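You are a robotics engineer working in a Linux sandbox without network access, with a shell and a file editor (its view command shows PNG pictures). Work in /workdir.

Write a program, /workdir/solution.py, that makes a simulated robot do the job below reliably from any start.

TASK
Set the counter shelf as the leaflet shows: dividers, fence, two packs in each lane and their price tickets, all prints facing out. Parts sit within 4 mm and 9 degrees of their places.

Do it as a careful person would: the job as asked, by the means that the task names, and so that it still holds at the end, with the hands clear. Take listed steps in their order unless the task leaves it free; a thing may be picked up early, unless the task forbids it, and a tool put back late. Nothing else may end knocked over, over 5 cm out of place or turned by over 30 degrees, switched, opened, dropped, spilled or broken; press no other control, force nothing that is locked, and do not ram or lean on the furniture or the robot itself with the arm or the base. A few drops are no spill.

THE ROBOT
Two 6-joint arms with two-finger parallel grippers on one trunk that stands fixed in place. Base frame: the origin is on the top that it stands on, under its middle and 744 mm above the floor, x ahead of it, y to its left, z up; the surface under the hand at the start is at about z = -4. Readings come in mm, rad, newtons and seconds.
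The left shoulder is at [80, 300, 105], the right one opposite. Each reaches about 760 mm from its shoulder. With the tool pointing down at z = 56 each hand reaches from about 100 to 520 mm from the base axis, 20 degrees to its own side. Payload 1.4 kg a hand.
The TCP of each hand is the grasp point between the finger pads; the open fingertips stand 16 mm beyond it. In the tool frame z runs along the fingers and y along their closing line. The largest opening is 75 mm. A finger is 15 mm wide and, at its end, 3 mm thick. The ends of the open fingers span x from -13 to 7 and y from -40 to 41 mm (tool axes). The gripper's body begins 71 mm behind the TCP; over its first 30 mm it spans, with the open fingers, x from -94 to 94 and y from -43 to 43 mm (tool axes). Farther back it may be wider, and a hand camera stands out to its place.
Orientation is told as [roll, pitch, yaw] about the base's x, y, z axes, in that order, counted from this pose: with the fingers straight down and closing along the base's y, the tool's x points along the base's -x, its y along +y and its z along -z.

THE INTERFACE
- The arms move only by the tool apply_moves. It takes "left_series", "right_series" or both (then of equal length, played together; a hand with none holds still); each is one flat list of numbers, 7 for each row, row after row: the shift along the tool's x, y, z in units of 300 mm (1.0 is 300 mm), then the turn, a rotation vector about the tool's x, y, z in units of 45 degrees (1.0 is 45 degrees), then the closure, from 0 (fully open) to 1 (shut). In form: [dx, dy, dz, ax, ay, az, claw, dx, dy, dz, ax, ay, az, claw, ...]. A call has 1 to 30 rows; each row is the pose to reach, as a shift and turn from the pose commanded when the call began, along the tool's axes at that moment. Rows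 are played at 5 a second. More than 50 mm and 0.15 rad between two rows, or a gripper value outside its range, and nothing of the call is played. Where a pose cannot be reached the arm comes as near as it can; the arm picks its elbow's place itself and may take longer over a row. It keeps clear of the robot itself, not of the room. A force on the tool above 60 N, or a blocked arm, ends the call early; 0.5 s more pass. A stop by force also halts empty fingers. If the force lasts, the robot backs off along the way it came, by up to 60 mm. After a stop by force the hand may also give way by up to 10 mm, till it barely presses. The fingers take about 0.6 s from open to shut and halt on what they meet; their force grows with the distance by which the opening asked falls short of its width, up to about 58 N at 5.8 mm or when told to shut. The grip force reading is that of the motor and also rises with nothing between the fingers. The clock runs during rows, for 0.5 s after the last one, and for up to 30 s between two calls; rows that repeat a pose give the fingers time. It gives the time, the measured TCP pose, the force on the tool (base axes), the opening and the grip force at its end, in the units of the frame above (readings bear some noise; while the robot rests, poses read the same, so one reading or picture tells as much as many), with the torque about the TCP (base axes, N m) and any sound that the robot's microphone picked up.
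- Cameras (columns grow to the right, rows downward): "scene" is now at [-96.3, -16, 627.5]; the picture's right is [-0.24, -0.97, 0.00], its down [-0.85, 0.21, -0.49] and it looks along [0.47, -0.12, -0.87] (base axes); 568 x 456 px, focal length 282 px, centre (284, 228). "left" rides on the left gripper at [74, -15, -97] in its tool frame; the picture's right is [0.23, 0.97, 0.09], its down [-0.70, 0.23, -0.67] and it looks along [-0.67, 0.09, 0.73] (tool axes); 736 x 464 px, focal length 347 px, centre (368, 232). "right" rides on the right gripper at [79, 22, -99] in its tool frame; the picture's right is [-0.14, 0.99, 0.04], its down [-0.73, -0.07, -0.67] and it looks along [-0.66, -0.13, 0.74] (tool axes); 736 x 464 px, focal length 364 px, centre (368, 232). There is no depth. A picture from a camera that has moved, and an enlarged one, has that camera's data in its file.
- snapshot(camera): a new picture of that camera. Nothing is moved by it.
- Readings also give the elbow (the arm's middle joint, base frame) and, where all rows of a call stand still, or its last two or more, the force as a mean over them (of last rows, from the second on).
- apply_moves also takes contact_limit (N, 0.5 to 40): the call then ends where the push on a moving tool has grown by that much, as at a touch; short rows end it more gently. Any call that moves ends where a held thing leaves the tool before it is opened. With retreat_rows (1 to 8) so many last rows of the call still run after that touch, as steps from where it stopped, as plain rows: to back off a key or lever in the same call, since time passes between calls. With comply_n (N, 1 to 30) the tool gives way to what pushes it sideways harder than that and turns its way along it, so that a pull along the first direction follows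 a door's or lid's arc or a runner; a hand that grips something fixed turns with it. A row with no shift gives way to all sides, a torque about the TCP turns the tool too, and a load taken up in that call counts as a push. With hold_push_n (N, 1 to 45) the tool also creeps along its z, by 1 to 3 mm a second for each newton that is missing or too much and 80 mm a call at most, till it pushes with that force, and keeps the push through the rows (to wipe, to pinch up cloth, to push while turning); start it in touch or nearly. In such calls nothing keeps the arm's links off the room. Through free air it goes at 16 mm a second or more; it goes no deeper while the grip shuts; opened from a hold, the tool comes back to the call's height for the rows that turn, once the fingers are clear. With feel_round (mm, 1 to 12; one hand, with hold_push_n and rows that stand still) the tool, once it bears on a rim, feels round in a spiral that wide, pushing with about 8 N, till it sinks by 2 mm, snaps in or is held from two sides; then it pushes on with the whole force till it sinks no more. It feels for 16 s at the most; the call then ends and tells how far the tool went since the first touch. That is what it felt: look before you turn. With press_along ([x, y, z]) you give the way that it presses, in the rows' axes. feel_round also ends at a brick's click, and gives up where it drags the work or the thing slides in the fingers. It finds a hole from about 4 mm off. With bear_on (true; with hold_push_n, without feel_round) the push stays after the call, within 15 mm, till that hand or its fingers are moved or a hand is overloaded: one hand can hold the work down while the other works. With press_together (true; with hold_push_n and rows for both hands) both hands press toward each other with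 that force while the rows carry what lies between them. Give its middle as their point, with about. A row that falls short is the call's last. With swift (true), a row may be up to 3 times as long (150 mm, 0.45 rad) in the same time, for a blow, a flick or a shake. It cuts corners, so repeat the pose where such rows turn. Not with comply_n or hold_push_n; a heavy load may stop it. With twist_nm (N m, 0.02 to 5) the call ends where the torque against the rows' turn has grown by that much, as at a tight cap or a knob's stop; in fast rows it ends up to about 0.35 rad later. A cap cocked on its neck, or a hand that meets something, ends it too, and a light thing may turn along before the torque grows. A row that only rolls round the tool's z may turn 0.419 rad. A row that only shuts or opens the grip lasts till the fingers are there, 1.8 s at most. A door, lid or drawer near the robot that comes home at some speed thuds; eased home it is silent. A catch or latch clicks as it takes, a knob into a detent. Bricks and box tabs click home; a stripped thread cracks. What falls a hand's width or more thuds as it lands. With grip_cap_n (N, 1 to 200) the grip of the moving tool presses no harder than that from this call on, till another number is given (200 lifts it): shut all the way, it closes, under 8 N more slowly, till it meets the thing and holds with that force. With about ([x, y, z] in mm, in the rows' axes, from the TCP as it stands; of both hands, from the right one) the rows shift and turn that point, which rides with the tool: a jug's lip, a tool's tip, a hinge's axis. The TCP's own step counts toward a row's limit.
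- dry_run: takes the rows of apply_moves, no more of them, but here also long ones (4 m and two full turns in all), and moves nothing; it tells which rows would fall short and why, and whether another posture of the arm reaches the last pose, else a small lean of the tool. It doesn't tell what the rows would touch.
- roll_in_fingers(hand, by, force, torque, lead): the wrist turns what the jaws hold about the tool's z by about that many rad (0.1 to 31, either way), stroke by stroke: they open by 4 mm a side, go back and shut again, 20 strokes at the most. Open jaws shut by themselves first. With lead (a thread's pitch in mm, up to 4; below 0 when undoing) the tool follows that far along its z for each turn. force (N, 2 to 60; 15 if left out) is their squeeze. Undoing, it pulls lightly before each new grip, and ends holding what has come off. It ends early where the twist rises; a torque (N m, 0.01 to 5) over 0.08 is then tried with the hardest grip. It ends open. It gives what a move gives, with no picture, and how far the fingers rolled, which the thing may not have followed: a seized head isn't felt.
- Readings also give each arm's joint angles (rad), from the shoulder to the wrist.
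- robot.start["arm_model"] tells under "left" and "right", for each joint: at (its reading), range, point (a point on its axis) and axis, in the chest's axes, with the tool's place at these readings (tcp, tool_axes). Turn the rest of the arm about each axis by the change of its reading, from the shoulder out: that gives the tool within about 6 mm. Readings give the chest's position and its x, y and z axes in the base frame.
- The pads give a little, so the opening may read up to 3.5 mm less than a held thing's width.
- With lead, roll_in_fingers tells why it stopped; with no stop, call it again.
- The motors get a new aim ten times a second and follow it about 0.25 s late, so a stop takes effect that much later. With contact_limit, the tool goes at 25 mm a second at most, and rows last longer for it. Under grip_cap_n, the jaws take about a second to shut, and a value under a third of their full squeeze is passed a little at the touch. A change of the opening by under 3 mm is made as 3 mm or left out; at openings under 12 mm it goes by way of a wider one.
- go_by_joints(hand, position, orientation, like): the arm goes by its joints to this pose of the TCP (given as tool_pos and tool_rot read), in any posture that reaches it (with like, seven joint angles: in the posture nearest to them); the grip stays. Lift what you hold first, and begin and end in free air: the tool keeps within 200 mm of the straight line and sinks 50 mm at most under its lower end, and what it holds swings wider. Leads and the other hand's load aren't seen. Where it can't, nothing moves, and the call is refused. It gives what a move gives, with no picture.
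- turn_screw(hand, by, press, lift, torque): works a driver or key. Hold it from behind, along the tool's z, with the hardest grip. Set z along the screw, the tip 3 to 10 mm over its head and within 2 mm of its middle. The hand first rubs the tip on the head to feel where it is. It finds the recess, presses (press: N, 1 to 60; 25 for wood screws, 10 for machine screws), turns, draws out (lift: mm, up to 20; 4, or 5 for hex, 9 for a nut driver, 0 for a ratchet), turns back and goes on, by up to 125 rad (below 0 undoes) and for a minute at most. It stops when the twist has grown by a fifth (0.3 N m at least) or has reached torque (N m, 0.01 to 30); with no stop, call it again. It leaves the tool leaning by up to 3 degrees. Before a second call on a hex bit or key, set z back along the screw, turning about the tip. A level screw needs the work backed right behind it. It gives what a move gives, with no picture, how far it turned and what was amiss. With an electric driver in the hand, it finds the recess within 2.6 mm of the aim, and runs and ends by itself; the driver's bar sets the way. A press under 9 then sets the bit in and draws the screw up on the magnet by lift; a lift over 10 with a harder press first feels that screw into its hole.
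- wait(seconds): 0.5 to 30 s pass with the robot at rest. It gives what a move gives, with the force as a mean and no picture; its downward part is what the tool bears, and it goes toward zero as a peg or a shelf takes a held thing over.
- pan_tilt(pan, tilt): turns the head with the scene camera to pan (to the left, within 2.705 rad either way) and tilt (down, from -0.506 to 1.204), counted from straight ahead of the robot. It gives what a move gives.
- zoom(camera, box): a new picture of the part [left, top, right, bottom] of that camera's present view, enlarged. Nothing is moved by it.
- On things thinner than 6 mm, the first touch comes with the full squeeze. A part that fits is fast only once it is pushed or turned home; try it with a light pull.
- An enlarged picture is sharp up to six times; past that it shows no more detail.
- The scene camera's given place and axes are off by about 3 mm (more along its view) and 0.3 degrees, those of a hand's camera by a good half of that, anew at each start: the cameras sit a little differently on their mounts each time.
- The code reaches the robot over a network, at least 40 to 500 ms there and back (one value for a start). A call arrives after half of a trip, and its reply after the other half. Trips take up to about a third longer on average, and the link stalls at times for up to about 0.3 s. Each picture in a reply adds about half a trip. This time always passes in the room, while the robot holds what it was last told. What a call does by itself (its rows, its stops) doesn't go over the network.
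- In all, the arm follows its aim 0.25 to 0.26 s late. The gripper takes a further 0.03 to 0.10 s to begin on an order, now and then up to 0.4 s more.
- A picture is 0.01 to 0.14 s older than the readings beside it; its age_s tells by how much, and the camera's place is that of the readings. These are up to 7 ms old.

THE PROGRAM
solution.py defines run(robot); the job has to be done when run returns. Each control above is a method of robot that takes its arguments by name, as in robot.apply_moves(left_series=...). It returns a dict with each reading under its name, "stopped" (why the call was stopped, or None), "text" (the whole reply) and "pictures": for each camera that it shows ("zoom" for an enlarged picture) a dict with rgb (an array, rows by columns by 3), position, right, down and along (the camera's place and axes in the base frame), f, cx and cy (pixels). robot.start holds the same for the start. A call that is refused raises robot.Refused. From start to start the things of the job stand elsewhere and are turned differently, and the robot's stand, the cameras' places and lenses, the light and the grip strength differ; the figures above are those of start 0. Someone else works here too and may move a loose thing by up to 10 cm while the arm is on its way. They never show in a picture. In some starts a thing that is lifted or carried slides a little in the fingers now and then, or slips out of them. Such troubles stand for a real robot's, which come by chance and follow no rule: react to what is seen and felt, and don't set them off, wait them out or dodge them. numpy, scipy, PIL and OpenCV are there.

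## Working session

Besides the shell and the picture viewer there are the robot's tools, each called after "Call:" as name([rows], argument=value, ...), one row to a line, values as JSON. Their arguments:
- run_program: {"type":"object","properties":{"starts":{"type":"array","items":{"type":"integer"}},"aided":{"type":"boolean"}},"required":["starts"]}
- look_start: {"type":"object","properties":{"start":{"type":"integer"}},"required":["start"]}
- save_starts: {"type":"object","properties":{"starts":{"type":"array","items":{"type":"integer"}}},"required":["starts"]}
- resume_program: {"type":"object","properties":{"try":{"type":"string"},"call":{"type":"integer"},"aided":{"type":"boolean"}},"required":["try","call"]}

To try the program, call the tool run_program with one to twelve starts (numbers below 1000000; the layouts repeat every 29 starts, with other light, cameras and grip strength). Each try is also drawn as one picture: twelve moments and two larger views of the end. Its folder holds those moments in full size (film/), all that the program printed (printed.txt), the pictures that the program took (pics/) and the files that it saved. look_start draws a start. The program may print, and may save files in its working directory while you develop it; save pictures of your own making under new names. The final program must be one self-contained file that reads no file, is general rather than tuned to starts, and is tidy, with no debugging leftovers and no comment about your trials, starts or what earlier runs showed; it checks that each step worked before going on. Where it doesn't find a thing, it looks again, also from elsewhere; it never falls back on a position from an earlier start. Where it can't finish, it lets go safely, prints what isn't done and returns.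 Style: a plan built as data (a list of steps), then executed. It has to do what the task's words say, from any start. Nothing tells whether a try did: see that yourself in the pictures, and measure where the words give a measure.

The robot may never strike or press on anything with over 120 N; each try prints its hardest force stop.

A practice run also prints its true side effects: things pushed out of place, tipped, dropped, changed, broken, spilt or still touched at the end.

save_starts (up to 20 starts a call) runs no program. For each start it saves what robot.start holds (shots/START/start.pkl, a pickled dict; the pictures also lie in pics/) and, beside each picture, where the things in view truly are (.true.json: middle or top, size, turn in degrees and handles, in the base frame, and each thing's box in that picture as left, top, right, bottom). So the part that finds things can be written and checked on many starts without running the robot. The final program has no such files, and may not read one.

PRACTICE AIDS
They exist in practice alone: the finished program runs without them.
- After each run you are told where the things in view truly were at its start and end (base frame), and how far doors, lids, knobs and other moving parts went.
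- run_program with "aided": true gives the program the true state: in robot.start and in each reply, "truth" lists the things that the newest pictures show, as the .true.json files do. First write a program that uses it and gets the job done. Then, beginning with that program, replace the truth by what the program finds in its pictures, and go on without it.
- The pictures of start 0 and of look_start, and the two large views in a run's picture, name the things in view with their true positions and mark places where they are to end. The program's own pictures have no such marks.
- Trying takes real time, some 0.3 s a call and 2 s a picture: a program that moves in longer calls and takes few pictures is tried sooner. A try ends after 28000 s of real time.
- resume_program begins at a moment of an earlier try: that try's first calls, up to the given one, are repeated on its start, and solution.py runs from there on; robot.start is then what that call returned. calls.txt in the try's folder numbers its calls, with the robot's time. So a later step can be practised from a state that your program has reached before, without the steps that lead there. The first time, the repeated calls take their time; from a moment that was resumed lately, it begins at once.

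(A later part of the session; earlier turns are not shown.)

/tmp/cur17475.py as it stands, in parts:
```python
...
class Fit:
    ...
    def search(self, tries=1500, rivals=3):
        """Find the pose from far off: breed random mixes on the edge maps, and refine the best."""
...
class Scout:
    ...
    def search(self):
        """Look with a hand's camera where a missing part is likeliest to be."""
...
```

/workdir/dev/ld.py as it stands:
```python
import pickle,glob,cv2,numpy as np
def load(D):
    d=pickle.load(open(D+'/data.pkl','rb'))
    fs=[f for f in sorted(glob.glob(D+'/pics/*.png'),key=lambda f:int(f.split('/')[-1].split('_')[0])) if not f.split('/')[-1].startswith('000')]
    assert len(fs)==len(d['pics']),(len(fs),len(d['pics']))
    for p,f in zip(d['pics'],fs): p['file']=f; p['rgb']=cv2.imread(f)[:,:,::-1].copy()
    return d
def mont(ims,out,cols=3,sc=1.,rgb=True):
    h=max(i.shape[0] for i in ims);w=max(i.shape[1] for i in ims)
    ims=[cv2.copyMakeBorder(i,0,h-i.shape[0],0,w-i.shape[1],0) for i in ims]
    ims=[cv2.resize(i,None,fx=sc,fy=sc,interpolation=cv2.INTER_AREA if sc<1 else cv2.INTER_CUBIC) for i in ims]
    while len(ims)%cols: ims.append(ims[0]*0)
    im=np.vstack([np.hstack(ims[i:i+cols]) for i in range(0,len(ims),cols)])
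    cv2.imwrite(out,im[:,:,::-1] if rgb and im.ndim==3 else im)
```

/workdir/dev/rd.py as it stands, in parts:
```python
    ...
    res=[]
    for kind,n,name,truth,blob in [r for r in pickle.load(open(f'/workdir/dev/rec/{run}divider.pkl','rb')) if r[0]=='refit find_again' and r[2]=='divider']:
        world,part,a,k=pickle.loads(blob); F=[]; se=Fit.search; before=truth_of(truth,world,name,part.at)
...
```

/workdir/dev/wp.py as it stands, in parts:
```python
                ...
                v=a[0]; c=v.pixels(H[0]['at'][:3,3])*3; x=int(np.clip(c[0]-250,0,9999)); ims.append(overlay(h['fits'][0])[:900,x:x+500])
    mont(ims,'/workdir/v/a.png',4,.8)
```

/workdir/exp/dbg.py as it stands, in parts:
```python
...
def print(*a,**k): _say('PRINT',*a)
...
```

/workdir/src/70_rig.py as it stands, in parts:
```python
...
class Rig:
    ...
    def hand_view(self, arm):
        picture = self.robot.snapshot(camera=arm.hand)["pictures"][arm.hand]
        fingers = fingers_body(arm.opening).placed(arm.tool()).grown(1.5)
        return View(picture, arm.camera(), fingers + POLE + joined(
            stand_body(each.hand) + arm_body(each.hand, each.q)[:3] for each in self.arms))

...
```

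Call:
run_program(starts=[100,101,102,103,104,105,106,107,108,109,110,111])

```text
start 100: the program ran to its end; ended at 1421 s after 1163 calls; force stops 0; side effects: none; picture: runs/045_start100/film.png
truly, at the start (base frame, mm): counter shelf middle [396.0, -159.0, 57.0], turned 1.0 degrees; shelf divider middle [260.0, 44.0, 24.0], turned -88.0 degrees; shelf divider middle [261.0, 7.0, 24.0], turned -88.0 degrees; shelf divider middle [264.0, -20.0, 24.0], turned -86.0 degrees; front fence middle [235.0, -249.0, 18.0], turned -88.0 degrees; tape pack middle [98.0, -12.0, 33.0], turned -86.0 degrees; tape pack middle [413.0, -285.0, 33.0], turned -9.0 degrees; crayon box middle [93.0, -100.0, 41.0], turned -6.0 degrees; crayon box middle [457.0, -24.0, 41.0], turned -144.0 degrees; yellow price ticket middle [277.0, -544.0, 18.0], turned 100.0 degrees; chalk box middle [387.0, 63.0, 37.0], turned 74.0 degrees; chalk box middle [256.0, -642.0, 37.0], turned -171.0 degrees; blue price ticket middle [252.0, -547.0, 18.0], turned -88.0 degrees; glue stick pack middle [397.0, -383.0, 39.0], turned -143.0 degrees; glue stick pack middle [339.0, -312.0, 39.0], turned 121.0 degrees; orange swirl top middle [403.0, 314.0, 14.0], turned 137.0 degrees
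truly, at the end (base frame, mm): counter shelf middle [396.0, -159.0, 57.0], turned 1.0 degrees; shelf divider middle [460.0, -136.0, 33.0], turned 1.0 degrees; shelf divider middle [332.0, -139.0, 33.0], turned 1.0 degrees; front fence middle [397.0, -185.0, 27.0], turned 1.0 degrees; tape pack middle [299.0, -159.0, 48.0], turned 1.0 degrees; tape pack middle [300.0, -119.0, 48.0], turned 2.0 degrees; red price ticket middle [301.0, -216.0, 27.0], turned 1.0 degrees; crayon box middle [364.0, -118.0, 56.0], turned 1.0 degrees; crayon box middle [364.0, -159.0, 56.0], turned 1.0 degrees; yellow price ticket middle [365.0, -215.0, 27.0], turned 1.0 degrees; chalk box middle [429.0, -156.0, 52.0], turned 1.0 degrees; chalk box middle [427.0, -117.0, 52.0], turned 1.0 degrees; blue price ticket middle [429.0, -214.0, 27.0], turned 1.0 degrees; glue stick pack middle [491.0, -116.0, 54.0], turned 0.0 degrees; glue stick pack middle [493.0, -155.0, 54.0], turned 1.0 degrees; orange price ticket middle [494.0, -213.0, 27.0], turned 1.0 degrees
Setback: the divider is not where it was.
The shelf is set as the leaflet shows.

start 101: the program ran to its end; ended at 1628 s after 1669 calls; force stops 0; side effects: none; picture: runs/045_start101/film.png
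truly, at the start (base frame, mm): counter shelf middle [275.0, -392.0, 55.0], turned -116.0 degrees; shelf divider middle [199.0, -138.0, 21.0], turned -99.0 degrees; shelf divider middle [196.0, -168.0, 21.0], turned -101.0 degrees; shelf divider middle [187.0, -216.0, 21.0], turned -99.0 degrees; front fence middle [118.0, -423.0, 15.0], turned -99.0 degrees; tape pack middle [176.0, -793.0, 30.0], turned -77.0 degrees; tape pack middle [-11.0, -653.0, 30.0], turned 94.0 degrees; red price ticket middle [90.0, -642.0, 15.0], turned -99.0 degrees; crayon box middle [487.0, -232.0, 38.0], turned -10.0 degrees; crayon box middle [295.0, -40.0, 38.0], turned 123.0 degrees; yellow price ticket middle [104.0, -720.0, 15.0], turned -98.0 degrees; chalk box middle [14.0, -492.0, 34.0], turned 55.0 degrees; chalk box middle [230.0, -724.0, 34.0], turned -18.0 degrees; blue price ticket middle [124.0, -727.0, 15.0], turned 81.0 degrees; glue stick pack middle [94.0, -60.0, 36.0], turned 49.0 degrees; glue stick pack middle [367.0, -217.0, 36.0], turned -80.0 degrees
truly, at the end (base frame, mm): counter shelf middle [275.0, -392.0, 55.0], turned -116.0 degrees; shelf divider middle [295.0, -401.0, 30.0], turned -115.0 degrees; shelf divider middle [324.0, -341.0, 30.0], turned -116.0 degrees; shelf divider middle [266.0, -461.0, 30.0], turned -115.0 degrees; front fence middle [250.0, -380.0, 24.0], turned -115.0 degrees; tape pack middle [319.0, -301.0, 46.0], turned -116.0 degrees; tape pack middle [357.0, -319.0, 46.0], turned -115.0 degrees; red price ticket middle [266.0, -276.0, 24.0], turned -116.0 degrees; crayon box middle [329.0, -380.0, 54.0], turned -116.0 degrees; crayon box middle [291.0, -362.0, 54.0], turned -116.0 degrees; yellow price ticket middle [237.0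, -337.0, 24.0], turned -115.0 degrees; chalk box middle [300.0, -440.0, 50.0], turned -115.0 degrees; chalk box middle [263.0, -422.0, 50.0], turned -116.0 degrees; blue price ticket middle [209.0, -397.0, 24.0], turned -115.0 degrees; glue stick pack middle [233.0, -483.0, 52.0], turned -115.0 degrees; glue stick pack middle [271.0, -500.0, 52.0], turned -115.0 degrees
The shelf is set as the leaflet shows.

start 102: the program ran to its end; ended at 1582 s after 2101 calls; force stops 0; side effects: none; picture: runs/045_start102/film.png
truly, at the start (base frame, mm): counter shelf middle [385.0, -19.0, 59.0], turned -97.0 degrees; shelf divider middle [298.0, 268.0, 24.0], turned -98.0 degrees; shelf divider middle [286.0, 240.0, 24.0], turned -94.0 degrees; shelf divider middle [287.0, 209.0, 24.0], turned -98.0 degrees; front fence middle [220.0, -19.0, 18.0], turned -98.0 degrees; tape pack middle [123.0, -75.0, 34.0], turned -16.0 degrees; tape pack middle [549.0, -383.0, 34.0], turned 22.0 degrees; red price ticket middle [208.0, -238.0, 18.0], turned -109.0 degrees; crayon box middle [163.0, 5.0, 42.0], turned 10.0 degrees; crayon box middle [486.0, 191.0, 42.0], turned 143.0 degrees; yellow price ticket middle [240.0, -313.0, 18.0], turned -97.0 degrees; chalk box middle [165.0, 330.0, 38.0], turned -76.0 degrees; chalk box middle [501.0, 287.0, 38.0], turned 89.0 degrees; blue price ticket middle [203.0, -318.0, 18.0], turned 79.0 degrees; glue stick pack middle [365.0, 299.0, 40.0], turned -136.0 degrees; glue stick pack middle [416.0, -321.0, 40.0], turned 166.0 degrees
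truly, at the end (base frame, mm): counter shelf middle [385.0, -19.0, 59.0], turned -97.0 degrees; shelf divider middle [399.0, -90.0, 34.0], turned -97.0 degrees; shelf divider middle [407.0, -22.0, 34.0], turned -97.0 degrees; shelf divider middle [416.0, 46.0, 34.0], turned -97.0 degrees; front fence middle [357.0, -15.0, 28.0], turned -97.0 degrees; tape pack middle [441.0, 77.0, 50.0], turned -98.0 degrees; tape pack middle [399.0, 82.0, 50.0], turned -96.0 degrees; red price ticket middle [339.0, 90.0, 28.0], turned -97.0 degrees; crayon box middle [434.0, 9.0, 58.0], turned -97.0 degrees; crayon box middle [393.0, 14.0, 58.0], turned -97.0 degrees; yellow price ticket middle [330.0, 22.0, 28.0], turned -97.0 degrees; chalk box middle [382.0, -55.0, 54.0], turned -97.0 degrees; chalk box middle [424.0, -58.0, 54.0], turned -97.0 degrees; blue price ticket middle [322.0, -45.0, 28.0], turned -97.0 degrees; glue stick pack middle [372.0, -121.0, 56.0], turned -97.0 degrees; glue stick pack middle [414.0, -127.0, 56.0], turned -97.0 degrees
The shelf is set as the leaflet shows.

start 103: the program ran to its end; ended at 1497 s after 1084 calls; force stops 0; side effects: none; picture: runs/045_start103/film.png
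truly, at the start (base frame, mm): counter shelf middle [373.0, 41.0, 59.0], turned -71.0 degrees; shelf divider middle [330.0, 353.0, 27.0], turned -102.0 degrees; shelf divider middle [334.0, 324.0, 27.0], turned -111.0 degrees; shelf divider middle [300.0, 299.0, 27.0], turned -111.0 degrees; front fence middle [234.0, 75.0, 21.0], turned -102.0 degrees; tape pack middle [183.0, 117.0, 36.0], turned -103.0 degrees; tape pack middle [248.0, -285.0, 36.0], turned -173.0 degrees; red price ticket middle [194.0, -144.0, 21.0], turned -102.0 degrees; crayon box middle [353.0, -272.0, 44.0], turned 49.0 degrees; crayon box middle [237.0, 396.0, 44.0], turned 72.0 degrees; yellow price ticket middle [197.0, -228.0, 21.0], turned -87.0 degrees; chalk box middle [447.0, 289.0, 40.0], turned 168.0 degrees; chalk box middle [296.0, -165.0, 40.0], turned 60.0 degrees; blue price ticket middle [225.0, -142.0, 21.0], turned -85.0 degrees; glue stick pack middle [423.0, 408.0, 42.0], turned 95.0 degrees; glue stick pack middle [419.0, -383.0, 42.0], turned -60.0 degrees
truly, at the end (base frame, mm): counter shelf middle [373.0, 42.0, 59.0], turned -71.0 degrees; shelf divider middle [392.0, 48.0, 36.0], turned -71.0 degrees; shelf divider middle [413.0, -12.0, 36.0], turned -71.0 degrees; shelf divider middle [372.0, 108.0, 36.0], turned -71.0 degrees; front fence middle [347.0, 33.0, 31.0], turned -71.0 degrees; tape pack middle [380.0, 144.0, 51.0], turned -70.0 degrees; tape pack middle [342.0, 131.0, 51.0], turned -71.0 degrees; red price ticket middle [291.0, 113.0, 31.0], turned -71.0 degrees; crayon box middle [401.0, 84.0, 58.0], turned -71.0 degrees; crayon box middle [363.0, 73.0, 58.0], turned -70.0 degrees; yellow price ticket middle [310.0, 54.0, 31.0], turned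 -71.0 degrees; chalk box middle [422.0, 24.0, 55.0], turned -70.0 degrees; chalk box middle [384.0, 11.0, 55.0], turned -71.0 degrees; blue price ticket middle [331.0, -6.0, 31.0], turned -71.0 degrees; glue stick pack middle [404.0, -48.0, 57.0], turned -71.0 degrees; glue stick pack middle [440.0, -35.0, 57.0], turned -71.0 degrees
The shelf is set as the leaflet shows.

start 104: the program ran to its end; ended at 2640 s after 2036 calls; force stops 0; side effects: none; picture: runs/045_start104/film.png
truly, at the start (base frame, mm): counter shelf middle [368.0, -316.0, 62.0], turned -86.0 degrees; shelf divider middle [264.0, -36.0, 28.0], turned -81.0 degrees; shelf divider middle [269.0, -71.0, 28.0], turned -84.0 degrees; shelf divider middle [258.0, -107.0, 28.0], turned -85.0 degrees; front fence middle [244.0, -342.0, 22.0], turned -87.0 degrees; tape pack middle [361.0, -126.0, 37.0], turned 53.0 degrees; tape pack middle [497.0, 56.0, 37.0], turned 121.0 degrees; red price ticket middle [308.0, -574.0, 22.0], turned -89.0 degrees; crayon box middle [146.0, -393.0, 45.0], turned -147.0 degrees; crayon box middle [460.0, -111.0, 45.0], turned -156.0 degrees; yellow price ticket middle [280.0, -641.0, 22.0], turned 89.0 degrees; chalk box middle [418.0, -562.0, 41.0], turned -23.0 degrees; chalk box middle [98.0, -651.0, 41.0], turned -130.0 degrees; blue price ticket middle [311.0, -638.0, 22.0], turned -87.0 degrees; glue stick pack middle [397.0, -631.0, 43.0], turned 139.0 degrees; glue stick pack middle [160.0, -531.0, 43.0], turned 78.0 degrees
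truly, at the end (base frame, mm): counter shelf middle [368.0, -316.0, 62.0], turned -86.0 degrees; shelf divider middle [386.0, -249.0, 37.0], turned -87.0 degrees; shelf divider middle [389.0, -315.0, 37.0], turned -86.0 degrees; shelf divider middle [394.0, -381.0, 37.0], turned -86.0 degrees; front fence middle [341.0, -317.0, 32.0], turned 94.0 degrees; tape pack middle [404.0, -215.0, 53.0], turned -86.0 degrees; tape pack middle [362.0, -218.0, 53.0], turned -86.0 degrees; red price ticket middle [308.0, -574.0, 22.0], turned -89.0 degrees; crayon box middle [368.0, -283.0, 61.0], turned -86.0 degrees; crayon box middle [410.0, -281.0, 61.0], turned -86.0 degrees; yellow price ticket middle [309.0, -288.0, 32.0], turned -87.0 degrees; chalk box middle [372.0, -349.0, 57.0], turned -86.0 degrees; chalk box middle [413.0, -347.0, 57.0], turned -86.0 degrees; blue price ticket middle [313.0, -352.0, 32.0], turned -86.0 degrees; glue stick pack middle [376.0, -417.0, 59.0], turned -87.0 degrees; glue stick pack middle [416.0, -412.0, 59.0], turned -86.0 degrees
Setback: no orange ticket is to be seen.
Setback: no orange ticket is to be seen.
Setback: no orange ticket is to be seen.
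Setback: no orange ticket is to be seen.
Setback: no orange ticket is to be seen.
Setback: no orange ticket is to be seen.
Setback: no orange ticket is to be seen.
Setback: no orange ticket is to be seen.
Setback: no orange ticket is to be seen.
Setback: no orange ticket is to be seen.
Setback: no orange ticket is to be seen.
Setback: no orange ticket is to be seen.
Setback: no orange ticket is to be seen.
Setback: no orange ticket is to be seen.
Setback: no orange ticket is to be seen.
Not done: orange ticket (tickets).

start 105: the program ran to its end; ended at 1907 s after 1419 calls; force stops 0; side effects: none; picture: runs/045_start105/film.png
truly, at the start (base frame, mm): counter shelf middle [321.0, 141.0, 61.0], turned -90.0 degrees; shelf divider middle [255.0, 440.0, 26.0], turned -91.0 degrees; shelf divider middle [272.0, 400.0, 26.0], turned -90.0 degrees; shelf divider middle [252.0, 374.0, 26.0], turned -97.0 degrees; front fence middle [218.0, 146.0, 20.0], turned -91.0 degrees; tape pack middle [110.0, 70.0, 36.0], turned -53.0 degrees; tape pack middle [486.0, 446.0, 36.0], turned 87.0 degrees; red price ticket middle [232.0, -82.0, 20.0], turned -90.0 degrees; crayon box middle [321.0, -278.0, 44.0], turned -161.0 degrees; yellow price ticket middle [221.0, -155.0, 20.0], turned -91.0 degrees; chalk box middle [126.0, -161.0, 40.0], turned -52.0 degrees; chalk box middle [423.0, -95.0, 40.0], turned 81.0 degrees; blue price ticket middle [251.0, -150.0, 20.0], turned 102.0 degrees; glue stick pack middle [460.0, 275.0, 42.0], turned -105.0 degrees; glue stick pack middle [462.0, 86.0, 42.0], turned -28.0 degrees; orange price ticket middle [269.0, -91.0, 20.0], turned 89.0 degrees
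truly, at the end (base frame, mm): counter shelf middle [321.0, 141.0, 61.0], turned -90.0 degrees; shelf divider middle [343.0, 209.0, 36.0], turned -90.0 degrees; shelf divider middle [343.0, 141.0, 36.0], turned -90.0 degrees; shelf divider middle [345.0, 72.0, 36.0], turned -90.0 degrees; front fence middle [293.0, 141.0, 30.0], turned -90.0 degrees; tape pack middle [323.0, 244.0, 52.0], turned -89.0 degrees; tape pack middle [365.0, 243.0, 52.0], turned -90.0 degrees; red price ticket middle [262.0, 244.0, 30.0], turned -90.0 degrees; crayon box middle [322.0, 176.0, 60.0], turned -90.0 degrees; crayon box middle [365.0, 174.0, 60.0], turned -90.0 degrees; yellow price ticket middle [262.0, 175.0, 30.0], turned -90.0 degrees; chalk box middle [322.0, 107.0, 56.0], turned -90.0 degrees; chalk box middle [364.0, 107.0, 56.0], turned -89.0 degrees; blue price ticket middle [263.0, 107.0, 30.0], turned -90.0 degrees; glue stick pack middle [365.0, 38.0, 58.0], turned -90.0 degrees; glue stick pack middle [322.0, 38.0, 58.0], turned -90.0 degrees
The shelf is set as the leaflet shows.

start 106: the program ran to its end; ended at 1386 s after 1302 calls; force stops 0; side effects: none; picture: runs/045_start106/film.png
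truly, at the start (base frame, mm): counter shelf middle [342.0, -230.0, 65.0], turned -78.0 degrees; shelf divider middle [223.0, 85.0, 27.0], turned -78.0 degrees; shelf divider middle [229.0, 29.0, 27.0], turned -84.0 degrees; shelf divider middle [238.0, -1.0, 27.0], turned -88.0 degrees; front fence middle [228.0, -228.0, 21.0], turned -84.0 degrees; tape pack middle [172.0, -470.0, 38.0], turned -24.0 degrees; tape pack middle [165.0, 125.0, 38.0], turned -89.0 degrees; red price ticket middle [268.0, -442.0, 21.0], turned -75.0 degrees; crayon box middle [398.0, -431.0, 47.0], turned 155.0 degrees; crayon box middle [240.0, -600.0, 47.0], turned -97.0 degrees; yellow price ticket middle [312.0, -519.0, 21.0], turned -85.0 degrees; chalk box middle [424.0, 63.0, 42.0], turned -145.0 degrees; chalk box middle [365.0, 20.0, 42.0], turned -61.0 degrees; blue price ticket middle [304.0, -438.0, 21.0], turned -84.0 degrees; glue stick pack middle [438.0, -160.0, 44.0], turned -47.0 degrees; glue stick pack middle [142.0, -553.0, 44.0], turned 47.0 degrees
truly, at the end (base frame, mm): counter shelf middle [342.0, -230.0, 65.0], turned -78.0 degrees; shelf divider middle [381.0, -297.0, 38.0], turned -78.0 degrees; shelf divider middle [366.0, -226.0, 38.0], turned -78.0 degrees; shelf divider middle [350.0, -153.0, 38.0], turned -78.0 degrees; front fence middle [312.0, -238.0, 31.0], turned 102.0 degrees; tape pack middle [320.0, -123.0, 55.0], turned -77.0 degrees; tape pack middle [363.0, -113.0, 55.0], turned -78.0 degrees; red price ticket middle [256.0, -137.0, 31.0], turned -78.0 degrees; crayon box middle [334.0, -196.0, 64.0], turned -79.0 degrees; crayon box middle [379.0, -184.0, 64.0], turned -77.0 degrees; yellow price ticket middle [272.0, -208.0,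 31.0], turned -78.0 degrees; chalk box middle [350.0, -266.0, 59.0], turned -77.0 degrees; chalk box middle [394.0, -256.0, 59.0], turned -77.0 degrees; blue price ticket middle [288.0, -280.0, 31.0], turned -78.0 degrees; glue stick pack middle [367.0, -338.0, 62.0], turned -78.0 degrees; glue stick pack middle [412.0, -328.0, 62.0], turned -77.0 degrees
The shelf is set as the leaflet shows.

start 107: the program ran to its end; ended at 1488 s after 1217 calls; force stops 0; side effects: none; picture: runs/045_start107/film.png
truly, at the start (base frame, mm): counter shelf middle [347.0, 1.0, 61.0], turned -71.0 degrees; shelf divider middle [245.0, 255.0, 26.0], turned -93.0 degrees; shelf divider middle [243.0, 215.0, 26.0], turned -83.0 degrees; shelf divider middle [236.0, 174.0, 26.0], turned -88.0 degrees; front fence middle [228.0, -53.0, 20.0], turned -85.0 degrees; tape pack middle [478.0, 271.0, 36.0], turned -53.0 degrees; tape pack middle [85.0, 128.0, 36.0], turned 14.0 degrees; red price ticket middle [308.0, -347.0, 20.0], turned -85.0 degrees; crayon box middle [458.0, -340.0, 44.0], turned 58.0 degrees; crayon box middle [333.0, 274.0, 44.0], turned 137.0 degrees; yellow price ticket middle [301.0, -268.0, 20.0], turned 95.0 degrees; chalk box middle [140.0, -19.0, 40.0], turned 13.0 degrees; chalk box middle [374.0, -266.0, 40.0], turned 174.0 degrees; blue price ticket middle [279.0, -347.0, 20.0], turned 97.0 degrees; glue stick pack middle [320.0, -446.0, 42.0], turned -59.0 degrees; glue stick pack middle [492.0, -15.0, 42.0], turned -68.0 degrees
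truly, at the end (base frame, mm): counter shelf middle [347.0, 1.0, 61.0], turned -71.0 degrees; shelf divider middle [389.0, -56.0, 36.0], turned -71.0 degrees; shelf divider middle [345.0, 72.0, 36.0], turned -71.0 degrees; shelf divider middle [368.0, 8.0, 36.0], turned -71.0 degrees; front fence middle [320.0, -8.0, 30.0], turned -71.0 degrees; tape pack middle [315.0, 98.0, 52.0], turned -72.0 degrees; tape pack middle [355.0, 112.0, 52.0], turned -71.0 degrees; red price ticket middle [259.0, 78.0, 30.0], turned -71.0 degrees; crayon box middle [337.0, 33.0, 60.0], turned -72.0 degrees; crayon box middle [377.0, 48.0, 60.0], turned -71.0 degrees; yellow price ticket middle [280.0, 14.0, 30.0], turned -71.0 degrees; chalk box middle [399.0, -17.0, 56.0], turned -71.0 degrees; chalk box middle [359.0, -31.0, 56.0], turned -71.0 degrees; blue price ticket middle [302.0, -49.0, 30.0], turned -71.0 degrees; glue stick pack middle [421.0, -82.0, 58.0], turned -71.0 degrees; glue stick pack middle [379.0, -96.0, 58.0], turned -71.0 degrees
The shelf is set as the leaflet shows.

start 108: the program ran to its end; ended at 1587 s after 1517 calls; force stops 0; side effects: none; picture: runs/045_start108/film.png
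truly, at the start (base frame, mm): counter shelf middle [314.0, -95.0, 53.0], turned -89.0 degrees; shelf divider middle [238.0, 148.0, 19.0], turned -87.0 degrees; shelf divider middle [228.0, 119.0, 19.0], turned -83.0 degrees; shelf divider middle [228.0, 79.0, 19.0], turned -76.0 degrees; front fence middle [221.0, -148.0, 13.0], turned -87.0 degrees; tape pack middle [455.0, -24.0, 28.0], turned -83.0 degrees; tape pack middle [136.0, 230.0, 28.0], turned 78.0 degrees; crayon box middle [550.0, -494.0, 36.0], turned -62.0 degrees; crayon box middle [487.0, -161.0, 36.0], turned 58.0 degrees; chalk box middle [274.0, 221.0, 32.0], turned -58.0 degrees; chalk box middle [490.0, -258.0, 32.0], turned -23.0 degrees; blue price ticket middle [241.0, -368.0, 13.0], turned -87.0 degrees; glue stick pack middle [264.0, -549.0, 34.0], turned 146.0 degrees; glue stick pack middle [342.0, 159.0, 34.0], turned 123.0 degrees; orange price ticket middle [269.0, -367.0, 13.0], turned -105.0 degrees; tester sign middle [441.0, 346.0, 50.0], turned -84.0 degrees
truly, at the end (base frame, mm): counter shelf middle [314.0, -95.0, 53.0], turned -89.0 degrees; shelf divider middle [335.0, -160.0, 28.0], turned -89.0 degrees; shelf divider middle [336.0, -94.0, 28.0], turned -89.0 degrees; shelf divider middle [335.0, -28.0, 28.0], turned -89.0 degrees; front fence middle [286.0, -95.0, 23.0], turned -89.0 degrees; tape pack middle [354.0, 6.0, 44.0], turned -90.0 degrees; tape pack middle [312.0, 6.0, 44.0], turned -89.0 degrees; red price ticket middle [255.0, 4.0, 23.0], turned -89.0 degrees; crayon box middle [357.0, -61.0, 52.0], turned -90.0 degrees; crayon box middle [314.0, -61.0, 52.0], turned -89.0 degrees; yellow price ticket middle [256.0, -63.0, 23.0], turned -89.0 degrees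; chalk box middle [315.0, -128.0, 48.0], turned -89.0 degrees; chalk box middle [357.0, -127.0, 48.0], turned -89.0 degrees; blue price ticket middle [257.0, -129.0, 23.0], turned -89.0 degrees; glue stick pack middle [358.0, -194.0, 50.0], turned -89.0 degrees; glue stick pack middle [316.0, -195.0, 50.0], turned -89.0 degrees
The shelf is set as the leaflet shows.

start 109: the program ran to its end; ended at 2131 s after 1529 calls; force stops 0; side effects: none; picture: runs/045_start109/film.png
truly, at the start (base frame, mm): counter shelf middle [293.0, 113.0, 56.0], turned -95.0 degrees; shelf divider middle [265.0, 386.0, 22.0], turned -99.0 degrees; shelf divider middle [257.0, 351.0, 22.0], turned -96.0 degrees; shelf divider middle [244.0, 312.0, 22.0], turned -90.0 degrees; front fence middle [192.0, 78.0, 17.0], turned -94.0 degrees; tape pack middle [496.0, 366.0, 32.0], turned 70.0 degrees; tape pack middle [233.0, 490.0, 32.0], turned 162.0 degrees; red price ticket middle [229.0, -136.0, 17.0], turned 86.0 degrees; crayon box middle [407.0, 275.0, 39.0], turned -147.0 degrees; crayon box middle [508.0, -256.0, 39.0], turned 96.0 degrees; yellow price ticket middle [197.0, -208.0, 17.0], turned 92.0 degrees; chalk box middle [386.0, -275.0, 36.0], turned -25.0 degrees; chalk box middle [70.0, -144.0, 36.0], turned 159.0 degrees; blue price ticket middle [175.0, -141.0, 17.0], turned 86.0 degrees; glue stick pack middle [408.0, 155.0, 38.0], turned -23.0 degrees; glue stick pack middle [414.0, 60.0, 38.0], turned 112.0 degrees
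truly, at the end (base frame, mm): counter shelf middle [293.0, 114.0, 56.0], turned -94.0 degrees; shelf divider middle [319.0, 177.0, 32.0], turned -94.0 degrees; shelf divider middle [315.0, 112.0, 32.0], turned -95.0 degrees; shelf divider middle [307.0, 47.0, 32.0], turned -94.0 degrees; front fence middle [267.0, 116.0, 26.0], turned -94.0 degrees; tape pack middle [301.0, 211.0, 47.0], turned -94.0 degrees; tape pack middle [342.0, 208.0, 47.0], turned -94.0 degrees; red price ticket middle [245.0, 215.0, 26.0], turned -95.0 degrees; crayon box middle [338.0, 143.0, 55.0], turned -94.0 degrees; crayon box middle [297.0, 146.0, 55.0], turned -94.0 degrees; yellow price ticket middle [240.0, 150.0, 26.0], turned -94.0 degrees; chalk box middle [292.0, 81.0, 51.0], turned -94.0 degrees; chalk box middle [332.0, 79.0, 51.0], turned -95.0 degrees; blue price ticket middle [235.0, 85.0, 26.0], turned -94.0 degrees; glue stick pack middle [286.0, 18.0, 53.0], turned -94.0 degrees; glue stick pack middle [327.0, 14.0, 53.0], turned -94.0 degrees
Setback: the divider is not where it was.
Setback: the divider is not where it was.
Setback: the divider is not where it was.
The shelf is set as the leaflet shows.

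start 110: the program ran to its end; ended at 2516 s after 2646 calls; force stops 0; side effects: lane glue broken; lane glue is still touched; picture: runs/045_start110/film.png
truly, at the start (base frame, mm): counter shelf middle [314.0, -103.0, 56.0], turned -83.0 degrees; shelf divider middle [273.0, 237.0, 21.0], turned -108.0 degrees; shelf divider middle [236.0, 203.0, 21.0], turned -95.0 degrees; shelf divider middle [255.0, 163.0, 21.0], turned -88.0 degrees; front fence middle [198.0, -56.0, 15.0], turned -96.0 degrees; tape pack middle [233.0, -474.0, 31.0], turned 171.0 degrees; tape pack middle [552.0, 246.0, 31.0], turned -144.0 degrees; crayon box middle [119.0, -24.0, 39.0], turned -112.0 degrees; crayon box middle [0.0, -161.0, 39.0], turned -141.0 degrees; yellow price ticket middle [211.0, -291.0, 15.0], turned -98.0 degrees; chalk box middle [442.0, -171.0, 35.0], turned -153.0 degrees; chalk box middle [357.0, -364.0, 35.0], turned 85.0 degrees; blue price ticket middle [179.0, -283.0, 15.0], turned -96.0 degrees; glue stick pack middle [365.0, 170.0, 37.0], turned -42.0 degrees; glue stick pack middle [441.0, 149.0, 37.0], turned 53.0 degrees; tester sign middle [506.0, 361.0, 52.0], turned -96.0 degrees
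truly, at the end (base frame, mm): counter shelf middle [314.0, -103.0, 56.0], turned -83.0 degrees; shelf divider middle [344.0, -168.0, 31.0], turned -83.0 degrees; shelf divider middle [334.0, -100.0, 31.0], turned -83.0 degrees; shelf divider middle [328.0, -32.0, 31.0], turned -83.0 degrees; front fence middle [286.0, -106.0, 25.0], turned -83.0 degrees; tape pack middle [345.0, 3.0, 47.0], turned -83.0 degrees; tape pack middle [302.0, -2.0, 47.0], turned -83.0 degrees; red price ticket middle [244.0, -7.0, 25.0], turned -83.0 degrees; crayon box middle [311.0, -68.0, 55.0], turned -84.0 degrees; crayon box middle [354.0, -63.0, 55.0], turned -83.0 degrees; yellow price ticket middle [249.0, -75.0, 25.0], turned -83.0 degrees; chalk box middle [319.0, -137.0, 51.0], turned -84.0 degrees; chalk box middle [361.0, -131.0, 51.0], turned -83.0 degrees; blue price ticket middle [260.0, -144.0, 25.0], turned -83.0 degrees; glue stick pack middle [369.0, -198.0, 53.0], turned -83.0 degrees; glue stick pack middle [76.0, -206.0, 100.0], turned -7.0 degrees
Setback: the divider is not where it was.
Setback: the right arm: stopped in row 9 (right hand): the held thing left the tool; the commanded pose is now the measured one.
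The yellow pack has slipped out of the fingers.
Setback: the orange pack is not seen in the fingers.
The orange pack has slipped out of the fingers.
Setback: the orange pack is not where it was.
Setback: the orange pack is not where it was.
Setback: no way is found to bring the orange pack to its place.
Setback: no way is found to bring the orange pack to its place.
Setback: no way is found to bring the orange pack to its place.
Setback: no way is found to bring the orange pack to its place.
Setback: no way is found to bring the orange pack to its place.
Setback: no way is found to bring the orange pack to its place.
Setback: no way is found to bring the orange pack to its place.
Setback: no way is found to bring the orange pack to its place.
Setback: no way is found to bring the orange pack to its place.
Setback: no way is found to bring the orange pack to its place.
Setback: no way is found to bring the orange pack to its place.
Setback: no way is found to bring the orange pack to its place.
Setback: no way is found to bring the orange pack to its place.
Setback: no way is found to bring the orange pack to its place.
Setback: no way is found to bring the orange pack to its place.
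Setback: no way is found to bring the orange pack to its place.
Setback: no way is found to bring the orange pack to its place.
Setback: no way is found to bring the orange pack to its place.
Setback: no way is found to bring the orange pack to its place.
Setback: no way is found to bring the orange pack to its place.
Setback: no way is found to bring the orange pack to its place.
Setback: no way is found to bring the orange pack to its place.
Not done: orange pack (front row).

start 111: the program ran to its end; ended at 1533 s after 1002 calls; force stops 0; side effects: none; picture: runs/045_start111/film.png
truly, at the start (base frame, mm): counter shelf middle [326.0, -68.0, 64.0], turned -96.0 degrees; shelf divider middle [298.0, 243.0, 27.0], turned -98.0 degrees; shelf divider middle [288.0, 214.0, 27.0], turned -87.0 degrees; shelf divider middle [285.0, 177.0, 27.0], turned -103.0 degrees; front fence middle [222.0, -47.0, 21.0], turned -98.0 degrees; tape pack middle [143.0, -435.0, 38.0], turned -50.0 degrees; tape pack middle [459.0, 225.0, 38.0], turned -107.0 degrees; red price ticket middle [222.0, -353.0, 21.0], turned -104.0 degrees; crayon box middle [494.0, -454.0, 46.0], turned 101.0 degrees; crayon box middle [541.0, 240.0, 46.0], turned -95.0 degrees; yellow price ticket middle [246.0, -270.0, 21.0], turned -98.0 degrees; chalk box middle [463.0, 51.0, 42.0], turned 117.0 degrees; chalk box middle [399.0, -286.0, 42.0], turned -79.0 degrees; blue price ticket middle [194.0, -350.0, 21.0], turned -102.0 degrees; glue stick pack middle [471.0, -159.0, 44.0], turned -70.0 degrees; glue stick pack middle [382.0, 268.0, 44.0], turned -109.0 degrees
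truly, at the end (base frame, mm): counter shelf middle [326.0, -68.0, 64.0], turned -96.0 degrees; shelf divider middle [341.0, -142.0, 38.0], turned -96.0 degrees; shelf divider middle [349.0, -71.0, 38.0], turned -96.0 degrees; shelf divider middle [357.0, 1.0, 38.0], turned -96.0 degrees; front fence middle [297.0, -65.0, 31.0], turned -96.0 degrees; tape pack middle [340.0, 39.0, 55.0], turned -96.0 degrees; tape pack middle [385.0, 35.0, 55.0], turned -96.0 degrees; red price ticket middle [277.0, 46.0, 31.0], turned -96.0 degrees; crayon box middle [332.0, -32.0, 63.0], turned -96.0 degrees; crayon box middle [377.0, -38.0, 63.0], turned -96.0 degrees; yellow price ticket middle [269.0, -25.0, 31.0], turned -97.0 degrees; chalk box middle [324.0, -104.0, 59.0], turned -97.0 degrees; chalk box middle [369.0, -108.0, 59.0], turned -97.0 degrees; blue price ticket middle [261.0, -96.0, 31.0], turned -96.0 degrees; glue stick pack middle [316.0, -175.0, 61.0], turned -96.0 degrees; glue stick pack middle [360.0, -180.0, 61.0], turned -96.0 degrees
The shelf is set as the leaflet shows.
```

```bash
cd /workdir; ls runs/045_start110; sed -n '200,206p' runs/045_start110/calls.txt | cut -c1-400; ls runs/045_start110/pics | sed -n '60,66p'; cat runs/045_start110/pics/$(ls runs/045_start110/pics | grep json | sed -n '50p') | head -c 900; ls runs/045_start110/film
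```

```text
calls.txt
film
film.png
pics
printed.txt
solution.py
200 85.9 s dry_run
201 86.0 s dry_run
202 86.1 s dry_run
203 86.2 s dry_run
204 86.3 s dry_run
205 86.5 s dry_run
206 86.6 s dry_run
1110_right.png
1111_right.json
1111_right.png
1112_zoom.json
1112_zoom.png
1114_right.json
1114_right.png
{"position": [229.8, -54.5, 183.0], "right": [0.085, 0.99, 0.1125], "down": [0.328, -0.1344, 0.935], "along": [0.9409, -0.0426, -0.3361], "f": 341.4, "cx": 368.0, "cy": 232.0, "age_s": 0.052}00_0s.png
01_144s.png
02_606s.png
03_1028s.png
04_1500s.png
05_1724s.png
06_2022s.png
07_2132s.png
08_2190s.png
09_2306s.png
10_2465s.png
11_2516s.png
```

View /workdir/runs/045_start110/film.png

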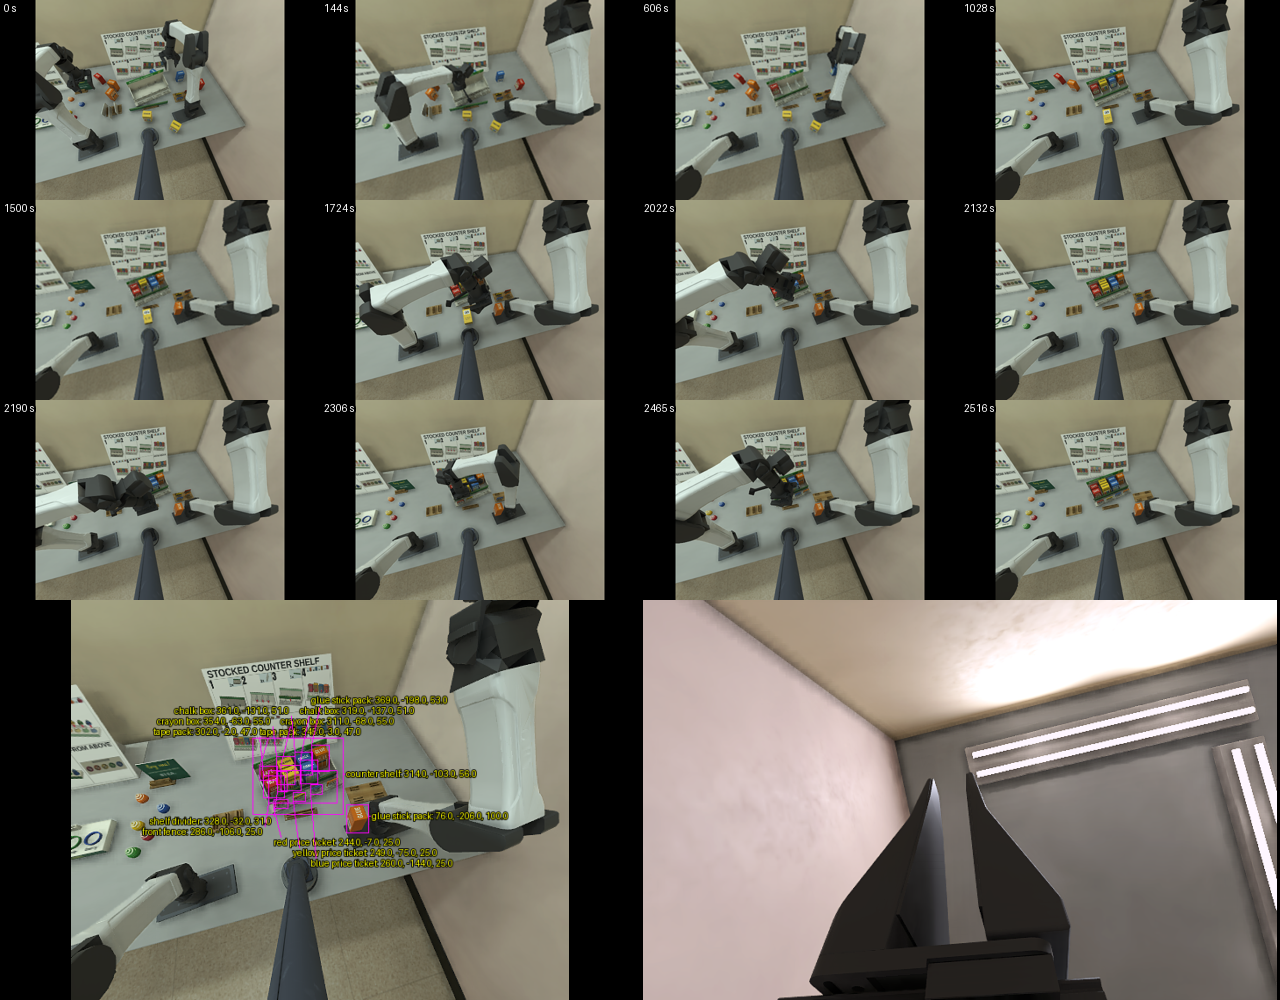

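```bash
cd /workdir && cat > dev/pics.py <<'E'
"""pics.py run t0 t1 cols scale [pattern] [every]: the pictures taken between two times"""
import sys,glob,re; sys.path.insert(0,'/workdir/dev')
from ld import *
D='/workdir/runs/'+sys.argv[1]; t={int(l.split()[0]):float(l.split()[1]) for l in open(D+'/calls.txt') if l[0].isdigit()}
fs=sorted(glob.glob(D+'/pics/*.png'),key=lambda f:int(f.split('/')[-1].split('_')[0])); n=lambda f:int(f.split('/')[-1].split('_')[0])
shots=[int(l.split()[0]) for l in open(D+'/calls.txt') if l[0].isdigit() and l.split()[3] in('snapshot','zoom')]
fs=[f for f in fs if n(f)>0]; assert len(fs)==len(shots),(len(fs),len(shots))
sel=[(f,c) for f,c in zip(fs,shots) if float(sys.argv[2])<=t[c]<=float(sys.argv[3]) and re.search(sys.argv[6] if len(sys.argv)>6 else '.',f)][::int(sys.argv[7]) if len(sys.argv)>7 else 1]
ims=[]
for f,c in sel:
    i=cv2.imread(f); cv2.putText(i,f"{f.split('/')[-1][:-4]} c{c} {t[c]:.0f}s",(4,30),0,1.1,(0,0,255),3); ims.append(i)
print(len(ims)); mont(ims,'/workdir/v/a.png',int(sys.argv[4]),float(sys.argv[5]),False)
E
python dev/pics.py 045_start110 1130 1420 8 0.33
```

```text
90
```

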